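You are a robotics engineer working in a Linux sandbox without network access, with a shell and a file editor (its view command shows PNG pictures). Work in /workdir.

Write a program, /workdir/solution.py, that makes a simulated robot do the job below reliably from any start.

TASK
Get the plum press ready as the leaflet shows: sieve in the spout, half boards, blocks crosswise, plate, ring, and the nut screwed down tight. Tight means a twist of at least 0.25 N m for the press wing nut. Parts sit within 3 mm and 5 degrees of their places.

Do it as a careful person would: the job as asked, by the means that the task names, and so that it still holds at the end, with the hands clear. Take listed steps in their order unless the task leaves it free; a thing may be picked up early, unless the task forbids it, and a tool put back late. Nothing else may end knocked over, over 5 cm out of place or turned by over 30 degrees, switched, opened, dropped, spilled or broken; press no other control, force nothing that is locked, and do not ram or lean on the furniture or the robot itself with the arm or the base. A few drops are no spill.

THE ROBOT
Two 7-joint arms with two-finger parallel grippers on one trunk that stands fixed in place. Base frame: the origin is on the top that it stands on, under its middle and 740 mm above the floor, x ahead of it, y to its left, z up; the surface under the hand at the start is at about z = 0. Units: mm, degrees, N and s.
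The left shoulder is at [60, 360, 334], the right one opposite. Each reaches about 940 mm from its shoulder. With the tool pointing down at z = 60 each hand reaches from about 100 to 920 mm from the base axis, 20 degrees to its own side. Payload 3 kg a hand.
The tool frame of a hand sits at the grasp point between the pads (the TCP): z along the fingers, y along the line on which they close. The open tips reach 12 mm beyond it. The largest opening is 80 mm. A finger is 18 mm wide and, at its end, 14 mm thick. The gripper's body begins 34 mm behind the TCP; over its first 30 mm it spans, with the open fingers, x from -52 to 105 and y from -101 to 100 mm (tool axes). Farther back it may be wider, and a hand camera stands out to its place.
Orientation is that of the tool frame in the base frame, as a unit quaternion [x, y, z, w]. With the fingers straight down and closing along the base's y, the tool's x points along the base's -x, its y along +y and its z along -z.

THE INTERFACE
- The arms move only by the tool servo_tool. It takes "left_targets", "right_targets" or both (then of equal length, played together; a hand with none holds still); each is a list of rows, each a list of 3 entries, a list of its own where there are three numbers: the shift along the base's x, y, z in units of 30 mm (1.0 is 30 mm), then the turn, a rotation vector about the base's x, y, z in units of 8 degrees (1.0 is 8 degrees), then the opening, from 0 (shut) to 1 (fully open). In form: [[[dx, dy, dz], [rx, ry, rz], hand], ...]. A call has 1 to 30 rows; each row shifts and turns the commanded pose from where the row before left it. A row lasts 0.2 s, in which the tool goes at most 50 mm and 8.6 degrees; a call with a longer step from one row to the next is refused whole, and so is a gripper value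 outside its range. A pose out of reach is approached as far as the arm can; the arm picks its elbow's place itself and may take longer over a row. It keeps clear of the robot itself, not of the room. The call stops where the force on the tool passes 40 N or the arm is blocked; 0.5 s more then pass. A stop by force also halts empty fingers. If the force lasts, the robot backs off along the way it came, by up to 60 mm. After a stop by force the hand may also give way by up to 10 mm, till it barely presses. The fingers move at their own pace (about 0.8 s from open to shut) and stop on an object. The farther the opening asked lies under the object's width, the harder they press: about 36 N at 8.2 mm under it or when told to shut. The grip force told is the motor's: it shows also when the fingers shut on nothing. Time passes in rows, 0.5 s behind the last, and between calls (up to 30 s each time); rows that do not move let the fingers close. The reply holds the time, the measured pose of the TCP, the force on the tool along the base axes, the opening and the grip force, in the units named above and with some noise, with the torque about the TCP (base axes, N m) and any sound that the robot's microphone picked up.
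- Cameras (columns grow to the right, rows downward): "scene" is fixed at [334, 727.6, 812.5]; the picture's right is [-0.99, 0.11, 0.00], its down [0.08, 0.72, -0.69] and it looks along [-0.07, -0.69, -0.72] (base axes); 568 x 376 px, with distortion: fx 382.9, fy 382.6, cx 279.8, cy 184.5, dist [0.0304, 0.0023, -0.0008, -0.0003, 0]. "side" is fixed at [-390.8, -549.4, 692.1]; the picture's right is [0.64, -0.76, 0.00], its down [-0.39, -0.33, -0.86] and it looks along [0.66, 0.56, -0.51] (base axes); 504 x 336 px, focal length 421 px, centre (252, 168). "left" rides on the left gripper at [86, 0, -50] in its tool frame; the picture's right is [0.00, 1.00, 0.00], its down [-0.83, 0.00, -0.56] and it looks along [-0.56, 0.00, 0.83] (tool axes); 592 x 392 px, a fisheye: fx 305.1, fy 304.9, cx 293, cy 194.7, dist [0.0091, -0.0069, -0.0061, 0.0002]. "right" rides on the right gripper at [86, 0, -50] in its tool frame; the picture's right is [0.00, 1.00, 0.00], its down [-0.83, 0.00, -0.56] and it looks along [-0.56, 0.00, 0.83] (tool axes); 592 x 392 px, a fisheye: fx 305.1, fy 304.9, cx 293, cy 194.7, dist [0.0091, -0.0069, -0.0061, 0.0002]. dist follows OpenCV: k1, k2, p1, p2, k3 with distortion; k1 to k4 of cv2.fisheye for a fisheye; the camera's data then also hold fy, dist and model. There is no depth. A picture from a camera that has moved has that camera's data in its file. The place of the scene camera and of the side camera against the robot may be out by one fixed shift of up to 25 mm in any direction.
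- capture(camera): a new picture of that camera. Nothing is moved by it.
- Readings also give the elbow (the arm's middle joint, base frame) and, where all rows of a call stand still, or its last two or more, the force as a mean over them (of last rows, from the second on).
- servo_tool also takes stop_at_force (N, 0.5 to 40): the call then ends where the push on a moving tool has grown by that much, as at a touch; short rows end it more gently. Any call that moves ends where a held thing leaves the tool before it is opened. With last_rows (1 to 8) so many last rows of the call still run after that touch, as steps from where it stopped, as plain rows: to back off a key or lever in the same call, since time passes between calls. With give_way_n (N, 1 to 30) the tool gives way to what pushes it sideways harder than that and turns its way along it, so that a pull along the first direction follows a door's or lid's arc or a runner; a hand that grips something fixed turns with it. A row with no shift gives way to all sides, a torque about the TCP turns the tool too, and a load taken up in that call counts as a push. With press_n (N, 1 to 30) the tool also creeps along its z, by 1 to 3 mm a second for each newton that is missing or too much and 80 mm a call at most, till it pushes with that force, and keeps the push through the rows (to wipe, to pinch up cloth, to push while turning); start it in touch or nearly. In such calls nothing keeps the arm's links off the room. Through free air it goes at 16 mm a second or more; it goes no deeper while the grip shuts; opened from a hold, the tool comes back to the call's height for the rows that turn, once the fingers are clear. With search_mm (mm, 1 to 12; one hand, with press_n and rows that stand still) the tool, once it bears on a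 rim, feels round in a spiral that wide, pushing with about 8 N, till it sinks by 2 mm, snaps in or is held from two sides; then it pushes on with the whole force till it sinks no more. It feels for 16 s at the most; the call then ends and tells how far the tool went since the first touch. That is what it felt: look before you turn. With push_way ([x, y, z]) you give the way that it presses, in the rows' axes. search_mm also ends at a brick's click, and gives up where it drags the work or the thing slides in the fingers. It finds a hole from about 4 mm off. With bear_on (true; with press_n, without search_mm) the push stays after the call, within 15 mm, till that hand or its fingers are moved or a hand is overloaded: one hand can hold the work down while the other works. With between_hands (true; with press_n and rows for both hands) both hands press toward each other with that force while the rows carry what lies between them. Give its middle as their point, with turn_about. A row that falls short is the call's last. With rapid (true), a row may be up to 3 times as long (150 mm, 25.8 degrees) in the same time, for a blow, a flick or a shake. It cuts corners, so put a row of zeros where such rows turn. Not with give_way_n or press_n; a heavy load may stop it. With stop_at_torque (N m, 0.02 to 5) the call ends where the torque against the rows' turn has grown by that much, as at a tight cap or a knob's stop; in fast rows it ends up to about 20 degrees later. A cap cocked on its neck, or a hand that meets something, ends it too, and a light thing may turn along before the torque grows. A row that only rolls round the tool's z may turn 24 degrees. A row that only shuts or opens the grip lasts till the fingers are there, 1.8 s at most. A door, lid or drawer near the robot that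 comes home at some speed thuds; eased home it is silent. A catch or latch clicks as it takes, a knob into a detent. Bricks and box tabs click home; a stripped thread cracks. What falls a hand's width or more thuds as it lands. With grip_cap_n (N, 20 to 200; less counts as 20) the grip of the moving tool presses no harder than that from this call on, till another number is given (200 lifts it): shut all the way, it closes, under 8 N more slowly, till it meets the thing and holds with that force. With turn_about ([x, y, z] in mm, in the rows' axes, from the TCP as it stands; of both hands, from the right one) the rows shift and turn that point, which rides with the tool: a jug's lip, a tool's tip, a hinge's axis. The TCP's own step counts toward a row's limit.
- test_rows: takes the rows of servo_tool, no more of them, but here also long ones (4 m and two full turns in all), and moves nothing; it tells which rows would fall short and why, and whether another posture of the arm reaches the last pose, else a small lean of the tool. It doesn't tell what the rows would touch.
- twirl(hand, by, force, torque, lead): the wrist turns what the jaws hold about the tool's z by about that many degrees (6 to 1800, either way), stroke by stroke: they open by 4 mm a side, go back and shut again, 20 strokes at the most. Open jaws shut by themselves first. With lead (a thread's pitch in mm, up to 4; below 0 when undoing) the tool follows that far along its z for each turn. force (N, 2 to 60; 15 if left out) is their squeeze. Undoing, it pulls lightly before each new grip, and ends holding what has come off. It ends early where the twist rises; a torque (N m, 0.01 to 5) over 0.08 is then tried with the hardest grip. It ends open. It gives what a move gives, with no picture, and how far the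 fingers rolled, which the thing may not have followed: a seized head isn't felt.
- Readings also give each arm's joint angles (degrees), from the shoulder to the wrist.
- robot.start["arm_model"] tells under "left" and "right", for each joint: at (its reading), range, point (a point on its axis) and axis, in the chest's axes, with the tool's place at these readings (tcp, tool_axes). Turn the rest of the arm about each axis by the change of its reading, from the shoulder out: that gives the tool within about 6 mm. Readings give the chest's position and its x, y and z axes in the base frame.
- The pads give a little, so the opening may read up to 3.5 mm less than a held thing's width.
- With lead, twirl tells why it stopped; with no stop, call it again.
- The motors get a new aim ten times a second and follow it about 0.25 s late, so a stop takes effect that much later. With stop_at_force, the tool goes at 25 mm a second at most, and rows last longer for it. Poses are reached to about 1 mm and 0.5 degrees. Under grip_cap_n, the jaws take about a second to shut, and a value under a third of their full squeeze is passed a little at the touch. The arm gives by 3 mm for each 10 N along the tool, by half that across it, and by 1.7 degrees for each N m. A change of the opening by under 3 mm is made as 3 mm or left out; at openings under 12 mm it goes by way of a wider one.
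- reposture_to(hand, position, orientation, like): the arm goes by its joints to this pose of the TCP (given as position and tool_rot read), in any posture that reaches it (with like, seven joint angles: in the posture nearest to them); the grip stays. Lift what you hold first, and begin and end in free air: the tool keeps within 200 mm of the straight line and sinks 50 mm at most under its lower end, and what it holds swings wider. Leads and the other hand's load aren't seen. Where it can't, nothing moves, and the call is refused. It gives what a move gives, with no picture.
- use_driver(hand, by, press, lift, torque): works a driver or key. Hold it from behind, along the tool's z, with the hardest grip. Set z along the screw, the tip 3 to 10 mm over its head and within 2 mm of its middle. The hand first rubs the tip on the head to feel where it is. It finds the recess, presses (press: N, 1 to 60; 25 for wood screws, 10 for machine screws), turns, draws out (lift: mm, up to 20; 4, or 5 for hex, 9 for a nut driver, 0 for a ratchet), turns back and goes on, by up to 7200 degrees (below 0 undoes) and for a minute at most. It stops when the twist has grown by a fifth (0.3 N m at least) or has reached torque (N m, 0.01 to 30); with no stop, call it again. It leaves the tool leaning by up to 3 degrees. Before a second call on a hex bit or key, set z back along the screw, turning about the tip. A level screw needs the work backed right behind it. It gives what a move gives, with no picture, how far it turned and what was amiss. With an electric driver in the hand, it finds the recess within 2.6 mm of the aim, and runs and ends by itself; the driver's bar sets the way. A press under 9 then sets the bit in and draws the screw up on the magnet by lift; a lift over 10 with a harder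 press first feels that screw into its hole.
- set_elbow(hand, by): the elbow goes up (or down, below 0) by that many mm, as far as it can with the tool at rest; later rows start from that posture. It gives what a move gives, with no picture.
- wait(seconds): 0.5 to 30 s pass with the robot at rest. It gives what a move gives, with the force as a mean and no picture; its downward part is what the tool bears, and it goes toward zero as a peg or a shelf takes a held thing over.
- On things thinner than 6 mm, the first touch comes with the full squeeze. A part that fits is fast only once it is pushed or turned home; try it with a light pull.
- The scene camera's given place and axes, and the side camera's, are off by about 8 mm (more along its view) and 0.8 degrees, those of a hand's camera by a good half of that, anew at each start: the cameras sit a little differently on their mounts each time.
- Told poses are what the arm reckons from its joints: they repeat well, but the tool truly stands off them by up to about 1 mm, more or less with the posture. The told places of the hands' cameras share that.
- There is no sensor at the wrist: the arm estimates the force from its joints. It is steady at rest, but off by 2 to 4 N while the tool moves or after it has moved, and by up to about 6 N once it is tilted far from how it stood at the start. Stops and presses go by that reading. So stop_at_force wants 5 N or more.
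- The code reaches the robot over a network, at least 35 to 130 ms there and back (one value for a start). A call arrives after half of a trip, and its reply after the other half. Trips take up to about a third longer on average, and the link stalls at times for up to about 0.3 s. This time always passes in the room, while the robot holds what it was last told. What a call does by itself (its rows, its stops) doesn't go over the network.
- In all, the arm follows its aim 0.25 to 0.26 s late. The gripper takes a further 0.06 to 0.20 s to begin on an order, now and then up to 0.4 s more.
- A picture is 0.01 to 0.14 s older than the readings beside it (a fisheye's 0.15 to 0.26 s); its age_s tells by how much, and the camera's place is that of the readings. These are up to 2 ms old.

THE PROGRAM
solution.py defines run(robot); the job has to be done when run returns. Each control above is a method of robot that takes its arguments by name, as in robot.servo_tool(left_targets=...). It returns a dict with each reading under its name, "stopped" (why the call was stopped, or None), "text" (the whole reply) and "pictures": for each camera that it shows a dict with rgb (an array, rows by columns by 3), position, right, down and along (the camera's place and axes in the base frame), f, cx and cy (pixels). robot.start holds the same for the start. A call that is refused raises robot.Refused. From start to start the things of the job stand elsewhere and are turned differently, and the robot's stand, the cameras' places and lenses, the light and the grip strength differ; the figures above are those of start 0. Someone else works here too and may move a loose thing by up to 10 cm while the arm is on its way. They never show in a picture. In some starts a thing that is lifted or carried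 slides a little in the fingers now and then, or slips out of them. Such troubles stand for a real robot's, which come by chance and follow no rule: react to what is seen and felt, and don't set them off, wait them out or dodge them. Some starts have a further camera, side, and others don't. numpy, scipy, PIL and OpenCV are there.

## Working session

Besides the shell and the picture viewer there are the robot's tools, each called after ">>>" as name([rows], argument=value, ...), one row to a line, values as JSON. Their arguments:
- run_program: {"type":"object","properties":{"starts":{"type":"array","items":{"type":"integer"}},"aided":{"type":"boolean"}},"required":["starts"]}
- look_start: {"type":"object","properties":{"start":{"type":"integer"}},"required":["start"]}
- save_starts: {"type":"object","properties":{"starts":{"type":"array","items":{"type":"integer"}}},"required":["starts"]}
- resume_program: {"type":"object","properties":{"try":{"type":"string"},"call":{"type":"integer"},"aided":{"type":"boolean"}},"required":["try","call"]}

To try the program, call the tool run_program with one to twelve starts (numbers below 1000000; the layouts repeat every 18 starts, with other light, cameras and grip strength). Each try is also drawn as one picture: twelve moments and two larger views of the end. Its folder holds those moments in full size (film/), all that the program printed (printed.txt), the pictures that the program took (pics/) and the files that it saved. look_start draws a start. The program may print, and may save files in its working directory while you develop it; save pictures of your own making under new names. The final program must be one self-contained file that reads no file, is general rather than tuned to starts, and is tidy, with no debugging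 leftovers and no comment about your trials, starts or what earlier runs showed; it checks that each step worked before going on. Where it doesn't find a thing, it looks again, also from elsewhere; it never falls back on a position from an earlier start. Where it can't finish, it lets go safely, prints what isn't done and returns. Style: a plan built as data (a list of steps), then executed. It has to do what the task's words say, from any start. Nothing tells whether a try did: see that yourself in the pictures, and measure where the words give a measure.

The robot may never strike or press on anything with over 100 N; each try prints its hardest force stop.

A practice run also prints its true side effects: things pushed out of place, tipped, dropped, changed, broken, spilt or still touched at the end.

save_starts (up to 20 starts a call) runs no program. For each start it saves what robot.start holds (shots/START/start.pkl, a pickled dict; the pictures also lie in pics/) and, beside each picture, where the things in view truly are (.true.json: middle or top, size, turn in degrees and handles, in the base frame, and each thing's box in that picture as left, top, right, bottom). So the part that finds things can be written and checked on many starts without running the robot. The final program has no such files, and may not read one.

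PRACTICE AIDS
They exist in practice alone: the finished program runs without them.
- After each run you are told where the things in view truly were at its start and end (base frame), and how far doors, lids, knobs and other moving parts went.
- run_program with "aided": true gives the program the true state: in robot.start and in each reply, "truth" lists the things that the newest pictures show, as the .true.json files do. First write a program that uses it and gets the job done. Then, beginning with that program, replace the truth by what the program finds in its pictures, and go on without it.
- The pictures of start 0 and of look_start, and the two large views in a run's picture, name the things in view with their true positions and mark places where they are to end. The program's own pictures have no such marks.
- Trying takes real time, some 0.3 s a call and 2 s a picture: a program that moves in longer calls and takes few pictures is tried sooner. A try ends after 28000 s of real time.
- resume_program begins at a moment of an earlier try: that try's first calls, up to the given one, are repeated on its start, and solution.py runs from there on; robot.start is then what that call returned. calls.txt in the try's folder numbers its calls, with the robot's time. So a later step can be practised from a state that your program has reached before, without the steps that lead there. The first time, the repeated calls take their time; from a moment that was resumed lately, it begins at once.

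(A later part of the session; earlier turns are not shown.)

```bash
cd /workdir && cat src/c_vision.py
```

```text
# ---------------------------------------------------------------- vision

CELL = 2.5  # size of a cell of the top views in which things are searched for
AREA = np.array([-100.0, -800.0]), np.array([850.0, 800.0])


def ramp(value, low, high):
    return np.clip((value - low) / (high - low), 0, 1)


class View:
    """A fisheye picture from a hand.  `mount` is that hand's camera error, shared by its views."""

    def __init__(self, picture, mount, opening):
        axes = np.array([picture["right"], picture["down"], picture["along"]]).T
        self.told = pose(picture["position"])
        self.told[:3, :3] = Rotation.from_matrix(axes).as_matrix()
        self.mount = mount
        self.gripper = Body(gripper(round(opening)), self.told @ inv(CAMERA))
        self.focal = np.array([picture["f"], picture["fy"]])
        self.centre = np.array([picture["cx"], picture["cy"]])
        self.lens = np.r_[picture["dist"][::-1], 1]
        self.size = np.array(picture["rgb"].shape[1::-1])
        self.rgb = picture["rgb"].astype(np.float32) + 4
        middle = self.rgb[20:260, 60:-60].reshape(-1, 3)
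        pale = np.ptp(middle, axis=1) / middle.max(1)
        self.rgb /= np.median(middle[pale <= np.quantile(pale, 0.5)], 0)
        mix = np.array([[0.3, 0.35, 0.15], [0.7, 0, -0.7], [0.4, -0.8, 0.4]], np.float32)
        self.contrast = 110 * self.rgb @ mix.T
        self.colours = self.sort_colours()

    def sort_colours(self):
        rgb = cv2.GaussianBlur(self.rgb, (0, 0), 0.8)
        light = rgb.mean(2)
        r, g, b = np.moveaxis(rgb / (3 * light[..., None]), 2, 0)
        around = cv2.medianBlur(np.clip(100 * light, 1, 255).astype(np.uint8), 91) / 100
        red, warm, green = ramp(r - g, 0.13, 0.21), ramp(r - b, 0.04, 0.12), ramp(g - r, 0.025, 0.065)
        return {"red": red, "warm": warm * (1 - red), "green": green,
                "dark": ramp(light / around, 0.82, 0.62) * (1 - warm) * (1 - green),
                "white": ramp(light, 1.1, 1.4) * (1 - ramp(r - b, 0.1, 0.16))}

    @property
    def eye(self):
        return (self.told @ self.mount)[:3, 3]

    def project(self, points, nudge=np.eye(4)):
        p = put(inv(self.told @ self.mount @ nudge), points)
        radius = norm(p[..., :2]) + 1e-9
        angle = np.minimum(np.arctan2(radius, p[..., 2]), 1.3)
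        return p[..., :2] * (angle * np.polyval(self.lens, angle ** 2) / radius)[..., None] * self.focal + self.centre

    def inside(self, pixels):
        return ((pixels > 5) & (pixels < self.size - 6)).all(-1) & (norm(pixels - self.centre) < 305)

    def shows(self, points, hiders=()):
        clear = self.inside(self.project(points))
        for body in (self.gripper, *hiders):
            clear[clear] = ~body.hides(points[clear], self.eye)
        return clear

    def overlooks(self, point):
        return unit(self.eye - point)[2] > 0.72

    def sample(self, image, points):
        return cv2.remap(image.astype(np.float32), self.project(points).astype(np.float32), None, cv2.INTER_LINEAR)

    def top_view(self, colour, z, hiders):
        """+1 where the level z shows the colour, -1 where it shows another, 0 where it is unseen."""
        def level(cell):
            x, y = np.meshgrid(*[np.arange(a, b, cell) for a, b in zip(*AREA)], indexing="ij")
            return np.stack([x, y, np.full_like(x, z)], -1)

        coarse, fine = level(4 * CELL), level(CELL)
        seen = self.shows(coarse.reshape(-1, 3) + [1.5 * CELL, 1.5 * CELL, 0], hiders).reshape(coarse.shape[:2])
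        return (2 * self.sample(self.colours[colour], fine) - 1) * np.kron(seen, np.ones((4, 4), np.float32))

    def find_edges(self, body, sweep, reach, hiders):
        """Looks across each visible edge of the body for a strong edge in the picture: all together
        may lie `sweep` pixels off, each one `reach` more.  Gives the edge points, the pixels found,
        the edges' normals, how far each find strays from the others, and its strength."""
        shape = body.shape
        index = shape.visible(put(inv(body.pose), self.eye))
        outside = shape.points[index] + 0.3 * (shape.face_a[index] + shape.face_b[index])
        index = index[self.shows(put(body.pose, outside), hiders)]
        if len(index) < 10:
            return None
        points, rows = shape.points[index], np.arange(len(index))
        pixels = self.project(put(body.pose, points))
        along = unit(self.project(put(body.pose, points + 0.3 * shape.ways[index])) - pixels)
        across = along[:, ::-1] * [1, -1]

        steps = np.arange(-sweep - reach - 1.5, sweep + reach + 1.51, 0.5)
        line = pixels[:, None] + steps[:, None] * across[:, None]
        profile = np.mean([cv2.remap(self.contrast, (line + k * along[:, None]).astype(np.float32), None,
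                                     cv2.INTER_CUBIC, borderMode=cv2.BORDER_REPLICATE) for k in (-1, 0, 1)], 0)
        slope = norm(profile[:, 4:] + profile[:, 3:-1] - profile[:, 1:-3] - profile[:, :-4]) / 2
        steps = steps[2:-2]

        shifts = np.array(list(product(np.arange(-sweep, sweep + 1), repeat=2)))
        offsets = shifts[norm(shifts) <= sweep] @ across.T
        votes = np.sqrt(slope)[rows, np.round(2 * (offsets - steps[0])).astype(int)].sum(1)
        common = offsets[votes.argmax()]

        stray = steps[1:-1] - common[:, None]
        peak = (slope[:, 1:-1] >= slope[:, :-2]) & (slope[:, 1:-1] > slope[:, 2:]) & (np.abs(stray) <= reach)
        best = (peak * slope[:, 1:-1] / (1 + (stray / (0.6 * reach)) ** 2)).argmax(1)
        a, b, c = (slope[rows, best + k] for k in range(3))
        offset = steps[best + 1] + 0.25 * np.clip((a - c) / (a - 2 * b + c - 1e-6), -1, 1)
        return points, pixels + offset[:, None] * across, across, offset - common, b * peak.any(1)


def settle(views, body, slack, sweep, hiders=(), about=None, calibrate=False):
    """Moves the body till its edges lie on those in the pictures, and tells which share of them do.
    `slack` is the doubt in its six freedoms, taken in the frame `about`.  With `calibrate`
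    the mount of the views' camera is fitted too."""
    about = pose(body.middle) if about is None else about
    held = inv(about) @ body.pose
    doubt = np.r_[slack, np.multiply([5, 5, 5, 0.5, 0.5, 0.5], calibrate)] / 2
    free = np.flatnonzero(doubt)
    moved, probes = np.zeros(12), np.eye(12)[free] * 0.01
    for sweep, reach in ((sweep, 5), (sweep // 2, 4), (sweep // 3, 4), (0, 3), (0, 3), (0, 2), (0, 2)):
        matrix, vector = np.diag(doubt[free] ** -2), moved[free] / doubt[free] ** 2
        matched = []
        for view in views:
            edges = view.find_edges(body, sweep, reach, hiders)
            if edges is None:
                continue
            points, found, across, stray, strength = edges

            def misses(change):
                where = about @ twist((moved + change)[:6]) @ held
                return dot(view.project(put(where, points), twist(change[6:])) - found, across)

            miss = misses(np.zeros(12))
            slopes = np.array([(misses(probe) - miss) / 0.01 for probe in probes])
            weight = ramp(strength, 4, 19) / (1 + (stray / (0.3 * reach)) ** 2)
            matrix, vector = matrix + (slopes * weight) @ slopes.T, vector + slopes @ (weight * miss)
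            matched += list((strength > 7) & (np.abs(miss) < 1))
        step = np.zeros(12)
        step[free] = -np.linalg.solve(matrix, vector)
        moved += step
        body.pose = about @ twist(moved[:6]) @ held
        views[0].mount[:] = views[0].mount @ twist(step[6:])
    return sum(matched) / max(len(matched), 30)


def best_of(views, body, guesses, slack, sweep, hiders=(), about=None, enough=1.0):
    """Settles the body from one guessed pose after another, and leaves it at the best."""
    best = (-1, body.pose)
    for guess in guesses:
        body.pose = guess
        best = max(best, (settle(views, body, slack, sweep, hiders, about), body.pose), key=lambda found: found[0])
        if best[0] > enough:
            break
    fit, body.pose = best
    return fit


def grid(half):
    axis = np.arange(-half, half + 0.1, CELL)
    return np.meshgrid(axis, axis, indexing="ij")


def stencil(inside, outside=None):
    """Weights that add up to 1 over a top view with the colour inside and without it outside."""
    if outside is None:
        gap = CELL * cv2.distanceTransform((~inside).astype(np.uint8), cv2.DIST_L2, 5)
        outside = (gap > 4) & (gap < 12)
    return (0.5 * inside / inside.sum() - 0.5 * outside / outside.sum()).astype(np.float32)


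def matches(layers, yaws, least, spacing):
    """The poses at which the stencils of the (top view, stencil) layers fit best, best first."""
    best, best_yaw = -1.0, 0.0
    for yaw in yaws:
        score = 0
        for top_view, weights in layers:
            middle = (len(weights) - 1) / 2
            turned = cv2.warpAffine(weights, cv2.getRotationMatrix2D((middle, middle), yaw, 1), weights.shape)
            score += cv2.filter2D(top_view, -1, turned, borderType=cv2.BORDER_CONSTANT) / len(layers)
        best, best_yaw = np.maximum(best, score), np.where(score > best, yaw, best_yaw)
    peaks = (best > least) & (best >= cv2.dilate(best, np.ones((int(spacing / CELL) | 1,) * 2)))
    cells = sorted(map(tuple, np.argwhere(peaks)), key=lambda cell: -best[cell])
    return [pose((*(AREA[0] + CELL * np.array(cell)), 0), best_yaw[cell]) for cell in cells]


def pooled(views, colour, z, hiders):
    layers = [view.top_view(colour, z, hiders) for view in views]
    return (np.sum(layers, 0) / np.maximum(np.count_nonzero(layers, axis=0), 1)).astype(np.float32)


def find_press(views, hiders):
    """Matches the ring of staves and the green tray with its spout."""
    x, y = grid(160)
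    staves = np.abs(np.hypot(x, y) - 64) < 7
    tray = (np.abs(np.hypot(x, y) - 89) < 7) | (np.hypot(x - SPOUT, y) < 24)
    layers = [(pooled(views, "warm", RIM, hiders), stencil(staves)),
              (pooled(views, "green", SPOUT_TOP, hiders), stencil(tray))]
    found = matches(layers, range(0, 360, 6), 0.17, 100)
    return Body(PRESS, found[0]) if found else None


def find_leaflet(views, hiders):
    """Matches the foot and the two ends of the leaflet's white, sloping face."""
    x, y = grid(250)
    foot = stencil((np.abs(x - 12) < 10) & (np.abs(y) < 210), (np.abs(x + 12) < 10) & (np.abs(y) < 210))
    layers = [(pooled(views, "white", 5, hiders), foot)] * 3
    for z in (30, 70, 120):
        level = np.abs(x - z / 2 - 5) < 10
        ends = stencil(level & (np.abs(np.abs(y) - 198) < 12), level & (np.abs(np.abs(y) - 224) < 12))
        layers.append((pooled(views, "white", z, hiders), ends))
    found = [Body(LEAFLET, place) for place in matches(layers, range(-60, 61, 3), 0.2, 40)[:6]]
    fits = [settle(views, body, [10, 10, 0, 0, 0, 4], 9, hiders) for body in found]
    return found[np.argmax(fits)] if found and max(fits) > 0.5 else None


@lru_cache(maxsize=None)
def footprint(shape):
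    x, y = grid(85)
    below = np.c_[x.ravel(), y.ravel(), np.full(x.size, -1)] + shape.middle * [1, 1, 0]
    return stencil(shape.hides(below, 1e4 * UP).reshape(x.shape))


def find_parts(view, kind, hiders):
    """What stands upright on the table, not too far aside of the camera, and is like this kind
    of part; each with its fit."""
    shape = kind.shape
    top_view = view.top_view(kind.colour, 1.3 * shape.middle[2], hiders)
    places = matches([(top_view, footprint(shape))], range(0, kind.period or 1, 10), 0.4, 20)
    parts = [Part(shape, place @ pose(-shape.middle * [1, 1, 0]), kind) for place in places if view.overlooks(place[:3, 3])]
    return {part: settle([view], part, [8, 8, 0, 0, 0, 15 * (kind.period > 0)], 6, hiders) for part in parts[:kind.count + 4]}


# A part that has fallen may lie anyhow.  It is found among the edges that nothing known accounts for.

def edge_cloud(views):
    """The edges in the first of five downward views, as points in space.  The other views lie
    to its four sides; each edge is put at the depth at which they agree with it best."""
    focal, size, eye = 300, 480, views[0].eye
    axis = (np.arange(size) - (size - 1) / 2) / focal
    rays = np.stack([*np.meshgrid(axis, axis), -np.ones((size, size))], -1)

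    def blur(image, radius):
        return cv2.GaussianBlur(image, (0, 0), radius)

    def detail(view, image):
        seen = view.shows(view.eye + 300 * rays[::4, ::4].reshape(-1, 3)).reshape(size // 4, -1)
        seen = cv2.erode(np.kron(seen, np.ones((4, 4), np.float32)), np.ones((11, 11)))
        return (image - blur(image, 2.5)) * seen[..., None]

    images = [view.sample(view.contrast, view.eye + 300 * rays) for view in views]
    slopes = [(8 * cv2.Sobel(blur(images[0], 0.9), -1, *order)).astype(np.int16) for order in ((1, 0), (0, 1))]
    edges = cv2.Canny(*slopes, 100, 160, L2gradient=True) > 0
    first, *others = map(detail, views, images)

    def agreement(view, image, depth):
        offset = eye - view.eye
        scale = depth / (depth - offset[2])
        warp = np.c_[scale * np.eye(2), (size - 1) / 2 * (1 - scale) + focal * scale * offset[:2] / depth]
        image = cv2.warpAffine(image, warp, (size, size), flags=cv2.INTER_LINEAR | cv2.WARP_INVERSE_MAP)
        both, own = (blur(x @ np.ones(3, np.float32), 1.8)[edges] for x in (first * image, first ** 2 + image ** 2))
        return 2 * both / (own + 1)

    nearness = np.linspace(1 / (eye[2] + 12), 1 / max(eye[2] - 310, 110), 150)
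    votes = []
    for depth in 1 / nearness:
        each = np.array([agreement(view, image, depth) for view, image in zip(views[1:], others)])
        votes.append(0.7 * np.maximum(each[:2], each[2:]).mean(0) + 0.3 * each.mean(0))
    votes, levels = np.array(votes), np.arange(len(nearness))
    best = votes[1:-1].argmax(0) + 1
    a, b, c = (votes[best + k, np.arange(len(best))] for k in (-1, 0, 1))
    rival = np.where(np.abs(levels[:, None] - best) > 5, votes, -1).max(0)
    depths = 1 / np.interp(best + np.clip(0.5 * (a - c) / (a - 2 * b + c - 1e-6), -1, 1), levels, nearness)
    return (eye + depths[:, None] * rays[edges])[(b > 0.55) & (b > rival + 0.05)]


def drawn_to(points, eye, shape, poses, reach):
    """Moves many poses of a shape so that its edges come nearer to the points within reach of them.
    Also tells what share of the points that is."""
    back = inv(poses)
    local = put(back, points)
    edge = shape.nearest_edge(local)
    off, to_eye = local - shape.points[edge], put(back, eye[None]) - local
    facing = np.maximum(dot(shape.face_a[edge], to_eye), dot(shape.face_b[edge], to_eye)) > 0
    weight = facing / (1 + np.maximum(dot(off, off) - 1, 0) / reach ** 2) ** 2
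    matrix, vector = np.diag([0.5] * 3 + [0.14] * 3), 0
    for normal in (shape.face_a[edge], np.cross(shape.ways[edge], shape.face_a[edge])):
        slopes = np.concatenate([normal, np.radians(np.cross(local - shape.middle, normal))], -1)
        weighted = np.swapaxes(slopes * weight[..., None], 1, 2)
        matrix, vector = matrix + weighted @ slopes, vector + weighted @ dot(normal, off)[..., None]
    steps = twist(np.linalg.solve(matrix, vector)[..., 0])
    return poses @ pose(shape.middle) @ steps @ pose(-shape.middle), weight.mean(1)


def guess_poses(points, eye, shape, dice, count=600):
    """Poses in which the shape accounts for many of the points, best first."""
    size, left, guesses = norm(shape.high - shape.low) / 2, points, []
    while len(left) > 25 and len(guesses) < 60:
        near = norm(left - dice.choice(left, 60)[:, None]) < 0.7 * size
        heap = near[near.sum(1).argmax()]
        middle, left = left[heap].mean(0), left[~heap]
        local = points[norm(points - middle) < 1.3 * size + 10]
        tilt, roll = dice.normal(90 * np.array([dice.choice([0, 0, 0, 1, -1], count), dice.choice(4, count)]), 15)
        poses = pose(dice.normal(middle - 8 * UP, [size / 4, size / 4, 3], (count, 3)), dice.uniform(0, 360, count), tilt, roll)
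        poses = poses @ pose(-shape.middle)
        for reach, keep in ((16, count), (12, count), (8, count), (6, 200), (5, 100), (4, 100), (3, 50), (3, 25), (2, 12), (2, 8)):
            poses, share = drawn_to(dice.choice(local, 50 + 4000 // len(poses)), eye, shape, poses, reach)
            best = np.argsort(-share)[:keep]
            poses = poses[best]
        guesses += zip(share[best] * len(local), poses)
    return [guess for _, guess in sorted(guesses, key=lambda guess: -guess[0])]


def laid_flat(part):
    """The part with the face that is nearest to the table lying on it."""
    axis = part.pose[:3, np.abs(part.pose[2, :3]).argmax()]
    turn = twist(np.r_[0, 0, 0, Rotation.align_vectors([UP], [axis * np.sign(axis[2])])[0].as_rotvec(degrees=True)])
    frame = pose(part.middle) @ turn @ pose(-part.middle) @ part.pose
    return part.at(shifted(frame, z=-put(frame, part.shape.skin)[:, 2].min()))


def find_stray(views, cloud, kind, bodies, dice):
    """The part of this kind, however it lies, that best accounts for the cloud."""
    coloured = views[0].sample(cv2.dilate(views[0].colours[kind.colour], np.ones((5, 5))), cloud[None])[0] > 0.5
    gaps = [body.distance(cloud) - 7 * (body.shape is LEAFLET) for body in bodies]
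    points = cloud[coloured & (np.min([*gaps, cloud[:, 2]], 0) > 3)]

    def unsupported(part):
        """How far it hovers over other things, or is sunk in them."""
        skin = put(part.pose, part.shape.skin[::3])
        gaps = np.min([skin[:, 2], *[body.distance(skin) for body in bodies]], 0)
        return max(gaps.min(), -np.quantile(gaps, 0.03), 0)

    tried, scores = [], {}
    for guess in guess_poses(points, views[0].eye, kind.shape, dice):
        part = Part(kind.shape, guess, kind)
        if len(tried) == 12 or unsupported(part) > 9 or any(tree.query(part.points)[0].max() < 4 for tree in tried):
            continue
        tried.append(KDTree(part.points))
        flat = laid_flat(part)
        for option in [part] + [flat] * int(norm(flat.points - part.points).max() < 14):
            fit = settle(views, option, option.doubt(3, 6, option is part), 3, bodies)
            if fit > 0.9 * kind.sharp and unsupported(option) < 5:
                accounted = (KDTree(option.points).query(points)[0] < 3).sum()
                scores[option] = accounted * (fit + 0.04 * option.flat) ** 3 / (1 + (unsupported(option) / 6) ** 2)
    best = max(scores, key=scores.get, default=None)
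    if best and kind.shape is RING and best.pose[2, 2] < 0:
        best.pose = best.pose @ pose(2 * RING.middle, roll=180)
    return best if best and scores[best] > 15 else None
```

```bash
cd /workdir && cat src/d_motion.py
```

```text
# ---------------------------------------------------------------- the arms

ROW_MM, ROW_DEGREES, FULL_OPENING = 30.0, 8.0, 80.0
BASE_SPACE, SHOULDER_SPACE = 103.0, 145.0  # how near a hand may come to an arm's upright axis and to its shoulder


class Setback(Exception):
    """Something did not go as planned, and has to be looked at again."""


class NoWay(Setback):
    """A move was not begun, as no clear way was found for it."""


def clearance(balls, bodies):
    """For each set of balls (x, y, z, radius), the least gap to the bodies."""
    flat = balls.reshape(-1, 4)
    gaps = np.full(len(flat), FAR)
    for body in bodies:
        size = norm(body.shape.high - body.shape.low) / 2
        near = np.flatnonzero(norm(flat[:, :3] - body.middle) - flat[:, 3] < size + FAR)
        gaps[near] = np.minimum(gaps[near], body.distance(flat[near, :3], flat[near, 3]))
    return gaps.reshape(balls.shape[:2]).min(1)


def carried(poses, balls):
    points = np.einsum("nij,mj->nmi", poses[:, :3, :3], balls[:, :3]) + poses[:, None, :3, 3]
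    return np.concatenate([points, np.broadcast_to(balls[:, 3:], (*points.shape[:2], 1))], 2)


class Linkage:
    """The kinematics of one arm, for many postures at once."""

    def __init__(self, start, name):
        model = start["arm_model"][name]
        chest = pose(start["chest position"])
        chest[:3, :3] = np.transpose(start["chest axes"])
        self.at = np.array(model["at"])
        self.low, self.high = np.transpose(model["range"])
        self.points = put(chest, np.array(model["point"]))
        self.axes = unit(np.array(model["axis"]) @ chest[:3, :3].T)
        self.tcp = put(chest, np.array(model["tcp"]))
        self.tool_axes = chest[:3, :3] @ np.transpose(model["tool_axes"])

    def forward(self, joints):
        turn, shift = np.tile(np.eye(3), (len(joints), 1, 1)), 0
        points, axes = [], []
        for point, axis, angle in zip(self.points, self.axes, np.radians(joints - self.at).T):
            points.append(turn @ point + shift)
            axes.append(turn @ axis)
            turn = turn @ Rotation.from_rotvec(angle[:, None] * axis).as_matrix()
            shift = points[-1] - turn @ point
        return turn @ self.tcp + shift, turn @ self.tool_axes, np.stack(points, 1), np.stack(axes, 1)

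    def solve(self, poses, joints):
        """Joint angles near the given ones for each pose, and by how much they miss it."""
        for _ in range(25):
            tcp, turn, points, axes = self.forward(joints)
            miss = np.c_[(poses[:, :3, 3] - tcp) / 300,
                         Rotation.from_matrix(poses[:, :3, :3] @ turn.transpose(0, 2, 1)).as_rotvec()]
            slopes = np.concatenate([np.cross(axes, tcp[:, None] - points) / 300, axes], 2)
            for _ in range(2):
                damped = slopes.transpose(0, 2, 1) @ slopes + 1e-3 * np.eye(6)
                step = (slopes @ np.linalg.solve(damped, miss[..., None]))[..., 0]
                slopes = slopes * ~(((joints <= self.low) & (step < 0)) | ((joints >= self.high) & (step > 0)))[..., None]
            step /= np.maximum(1, np.abs(step).max(1, keepdims=True) / 0.35)
            joints = np.clip(joints + np.degrees(step), self.low, self.high)
        return joints, 300 * norm(miss)

    def balls(self, joints):
        """The wrist and the forearm as balls."""
        _, _, points, axes = self.forward(joints)
        wrist, elbow, pitch = points[:, 4], points[:, 3], axes[:, 5]
        centres = [wrist + share * (elbow - wrist) for share in (0, 0.2, 0.4, 0.7)]
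        centres += [wrist + 70 * pitch, wrist - 70 * pitch]
        return np.concatenate([np.stack(centres, 1), np.full((len(joints), len(centres), 1), 66.0)], 2)


class Arm:
    """One arm with its hand and camera.  `readings` is shared by both arms."""

    def __init__(self, robot, readings, name):
        self.robot, self.readings, self.name = robot, readings, name
        self.side = 1 if name == "left" else -1
        self.linkage = Linkage(robot.start, name)
        self.shoulder = self.linkage.points[0]
        self.mount = np.eye(4)
        self.asked = FULL_OPENING
        self.dice = np.random.default_rng(0)
        self.load = None  # the part held, with its pose in the tool frame
        self.load_width = 0.0
        self.lost = None  # the part that has slipped out, where it was last known to be

    def reading(self, name):
        return np.array(self.readings[f"{self.name}_{name}"])

    @property
    def pose(self):
        frame = pose(self.reading("position"))
        frame[:3, :3] = Rotation.from_quat(self.reading("tool_rot")).as_matrix()
        return frame

    @property
    def width(self):
        return float(self.reading("width"))

    def note(self, reply):
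        """Takes in the robot's reply, and tells why the call was stopped, if it was."""
        self.readings.update(reply)
        if self.load and self.width < max(self.load_width - 6, self.load_width / 2):
            self.lost, self.load = Part(self.load.shape, self.pose @ self.load.pose, self.load.kind), None
            raise Setback(f"the {self.lost.kind.name} slipped out of the hand")
        return reply["stopped"]

    def look(self):
        self.note(self.robot.wait(seconds=0.5))
        return View(self.robot.capture(camera=self.name)["pictures"][self.name], self.mount, self.width)

    # Paths run straight in polar terms: radius, bearing and height from the shoulder, then the
    # hand's heading against that bearing, its tilt and its roll.

    def polar(self, frames):
        offset = frames[..., :3, 3] - self.shoulder
        yaw, tilt, roll = Rotation.from_matrix(frames[..., :3, :3] @ DOWN[:3, :3]).as_euler("ZYX", degrees=True).T
        heading = wrap(yaw - bearing(offset), -45 * self.side)
        return np.stack([norm(offset[..., :2]), bearing(offset), frames[..., 2, 3], heading, tilt, roll], -1)

    def from_polar(self, terms):
        radius, azimuth, z, heading, tilt, roll = np.transpose(terms)
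        outward = pose(self.shoulder * [1, 1, 0], azimuth) @ pose(np.c_[radius, 0 * z, z], heading, tilt, roll)
        return outward @ DOWN

    def path(self, corners, step=16.0):
        terms = [corners[0]]
        for a, b in zip(corners, corners[1:]):
            length = norm((b - a) * [1, np.radians(max(a[0], b[0])), 1, 2, 3, 3])
            terms += list(np.linspace(a, b, int(np.ceil(length / step)) + 1)[1:])
        return self.from_polar(terms)

    def judge(self, poses, opening, bodies, load=None):
        """For each pose of the hand, the gap to the bodies and how awkward it is (inf: out of reach)."""
        poses = np.asarray(poses)
        terms = self.polar(poses)
        seeds = np.tile([0.0, 15, 0, 125, 0, 50, 0], (len(poses), 1))
        seeds[:, [0, 2, 6]] = self.side * terms[:, [1, 1, 3]] * [-0.5, -0.45, 0.9]
        joints, miss = self.linkage.solve(poses, seeds)
        hand = carried(poses, hand_balls(round(opening)))
        gap = np.minimum(clearance(hand, bodies), clearance(self.linkage.balls(joints), bodies))
        if load:
            gap = np.minimum(gap, clearance(carried(poses @ load.pose, load.shape.outline), bodies))
        offsets = hand[..., :3] - self.shoulder * np.array([[1, 1, 1], [1, -1, 1]])[:, None, None]
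        own = (np.minimum(norm(offsets[..., :2]) - BASE_SPACE, norm(offsets) - SHOULDER_SPACE) - hand[..., 3]).min((0, 2))
        low = (hand[..., 2] - hand[..., 3] - 3 * (hand_balls(round(opening))[:, 2] < -10)).min(1)
        spare = np.minimum(joints - self.linkage.low, self.linkage.high - joints).min(1)
        strain = (2 * ramp(spare, 15, 0) + 3 * ramp(joints[:, 5], 30, 0) + 2 * ramp(own, 20, 0)
                  + (terms[:, 3] / 120) ** 2 + 3 * ramp(np.abs(terms[:, 3]), 100, 140) + (terms[:, 0] / 600) ** 2)
        return gap, np.where((miss < 1) & (own > 0) & (low > 0.5) & (spare > 0.5), strain, np.inf)

    def rows(self, poses):
        rows = []
        for a, b in zip(poses, poses[1:]):
            shift, turn = between(a, b)
            rows.append([list(shift / ROW_MM), list(turn / ROW_DEGREES), self.asked / FULL_OPENING])
        return rows

    def reaches(self, poses, last):
        """Asks the robot whether the hand can go from where it is through these poses."""
        chosen = np.unique(np.linspace(0, len(poses) - 1, 29).round().astype(int))
        rows = self.rows([self.pose, *poses[chosen], last])
        return "fall short" not in self.robot.test_rows(**{f"{self.name}_targets": rows})["text"]

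    def play(self, rows, **options):
        for first in range(0, len(rows), 30):
            stopped = self.note(self.robot.servo_tool(**{f"{self.name}_targets": rows[first:first + 30]}, **options))
            if stopped:
                return stopped
        return None

    def slide(self, goal, step=10.0, **options):
        """A short, straight move.  Tells why it was stopped, if it was."""
        shift, turn = between(self.pose, goal)
        count = int(max(norm(shift) / step, 3 * norm(turn) / step)) + 1
        row = [list(shift / count / ROW_MM), list(turn / count / ROW_DEGREES), self.asked / FULL_OPENING]
        return self.play([row] * count, **options)

    def feel_to(self, goal, step):
        """Moves toward the goal till something is met, and tells how far short it stays.
        After a stop it yields a little to the side; the stop counts once it repeats at the same place."""
        short, unloaded = np.inf, self.reading("wrist_force")
        for _ in range(6):
            stopped = self.slide(goal, step, stop_at_force=7)
            before, short = short, norm(between(self.pose, goal)[0])
            if not stopped or short < 2.5 or short > before - 1.5:
                break
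            goal = shifted(goal, *np.clip(0.12 * (self.reading("wrist_force") - unloaded)[:2], -0.8, 0.8))
        return short

    def screw(self, angle, step, **options):
        """Turns the hand clockwise about the upright."""
        count = round(abs(angle) / step)
        row = [[0, 0, 0], [0, 0, -angle / count / ROW_DEGREES], self.asked / FULL_OPENING]
        return self.play([row] * count, **options)

    def set_jaws(self, opening):
        if opening != self.asked:
            self.asked = min(float(opening), FULL_OPENING)
            self.play(self.rows([self.pose] * 3))

    def routes(self, start, goal, opening, bodies):
        """The clear ways from one pose to another, best first, each with its gaps.
        Plain arches are tried first, then arches that swerve at both ends."""
        a, b = self.polar(start), self.polar(goal)
        levels = sorted({max(a[2], b[2], level) for level in (0, 130, 230, 340, 400)})

        def arch(first, last, z):
            return [a, first, *[np.r_[end[:2], max(z, end[2]), end[3:]] for end in (first, last)], last, b]

        def swerve(end):
            change = self.dice.normal(size=6) * [45, 7, 30, 20, 8, 0] + [15, 0, 50, -0.15 * end[3], 0, 0]
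            return end + change * self.dice.random()

        ways, roomy = [], False
        options = [[a, b]] + [arch(a, b, z) for z in levels]
        for _ in range(5):
            for corners in options:
                poses = self.path(corners)
                gap, strain = self.judge(poses, opening, bodies, self.load)
                least = np.min([np.where(norm((poses - poses[end])[:, :3, 3]) < 130, bound, FAR)
                                for end, bound in ((0, gap[0] - 1), (-1, max(gap[-1] - 1, 0)))], 0)
                if np.all(gap > np.minimum(least, 5)) and np.isfinite(strain[1:]).all():
                    ways.append(((1 + 0.3 * strain[1:] + 8 * ramp(gap[1:], 30, 0) ** 2).sum(), poses, gap))
                    roomy |= np.all(gap > np.minimum(least, 15))
            if roomy:
                break
            options = [arch(swerve(a), swerve(b), self.dice.choice(levels)) for _ in range(12)]
        return [way[1:] for way in sorted(ways, key=lambda way: way[0])]

    def travel(self, goal, bodies, opening=None, then=None):
        """Goes to the goal by a clear way, the slower the nearer it passes to things, and has the
        jaws at `opening` there.  The pose `then` has to be in reach from the goal."""
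        opening = self.asked if opening is None else opening
        narrow = min(self.asked, opening)
        for poses, gap in self.routes(self.pose, goal, self.width if self.load else narrow, bodies)[:4]:
            if self.reaches(poses, goal if then is None else then):
                break
        else:
            raise NoWay(f"the {self.name} arm has no clear way")
        moves = [between(a, b) for a, b in zip(poses, poses[1:])]
        paces = np.clip(0.7 * np.minimum(gap[:-1], gap[1:]), 7, 40)
        times = np.cumsum([0] + [max(norm(shift) / pace, norm(turn) / min(8, pace / 3), 1e-6)
                                 for (shift, turn), pace in zip(moves, paces)])
        ticks = np.linspace(0, times[-1], int(times[-1]) + 2)
        timed = np.transpose([np.interp(ticks, times, column) for column in self.polar(poses).T])
        self.set_jaws(narrow)
        stopped = self.play(self.rows(self.from_polar(timed)))
        shift, turn = between(self.pose, goal)
        if stopped or norm(shift) > 8 or norm(turn) > 4:
            raise Setback(f"the {self.name} arm was held up: {stopped}")
        self.set_jaws(opening)
```

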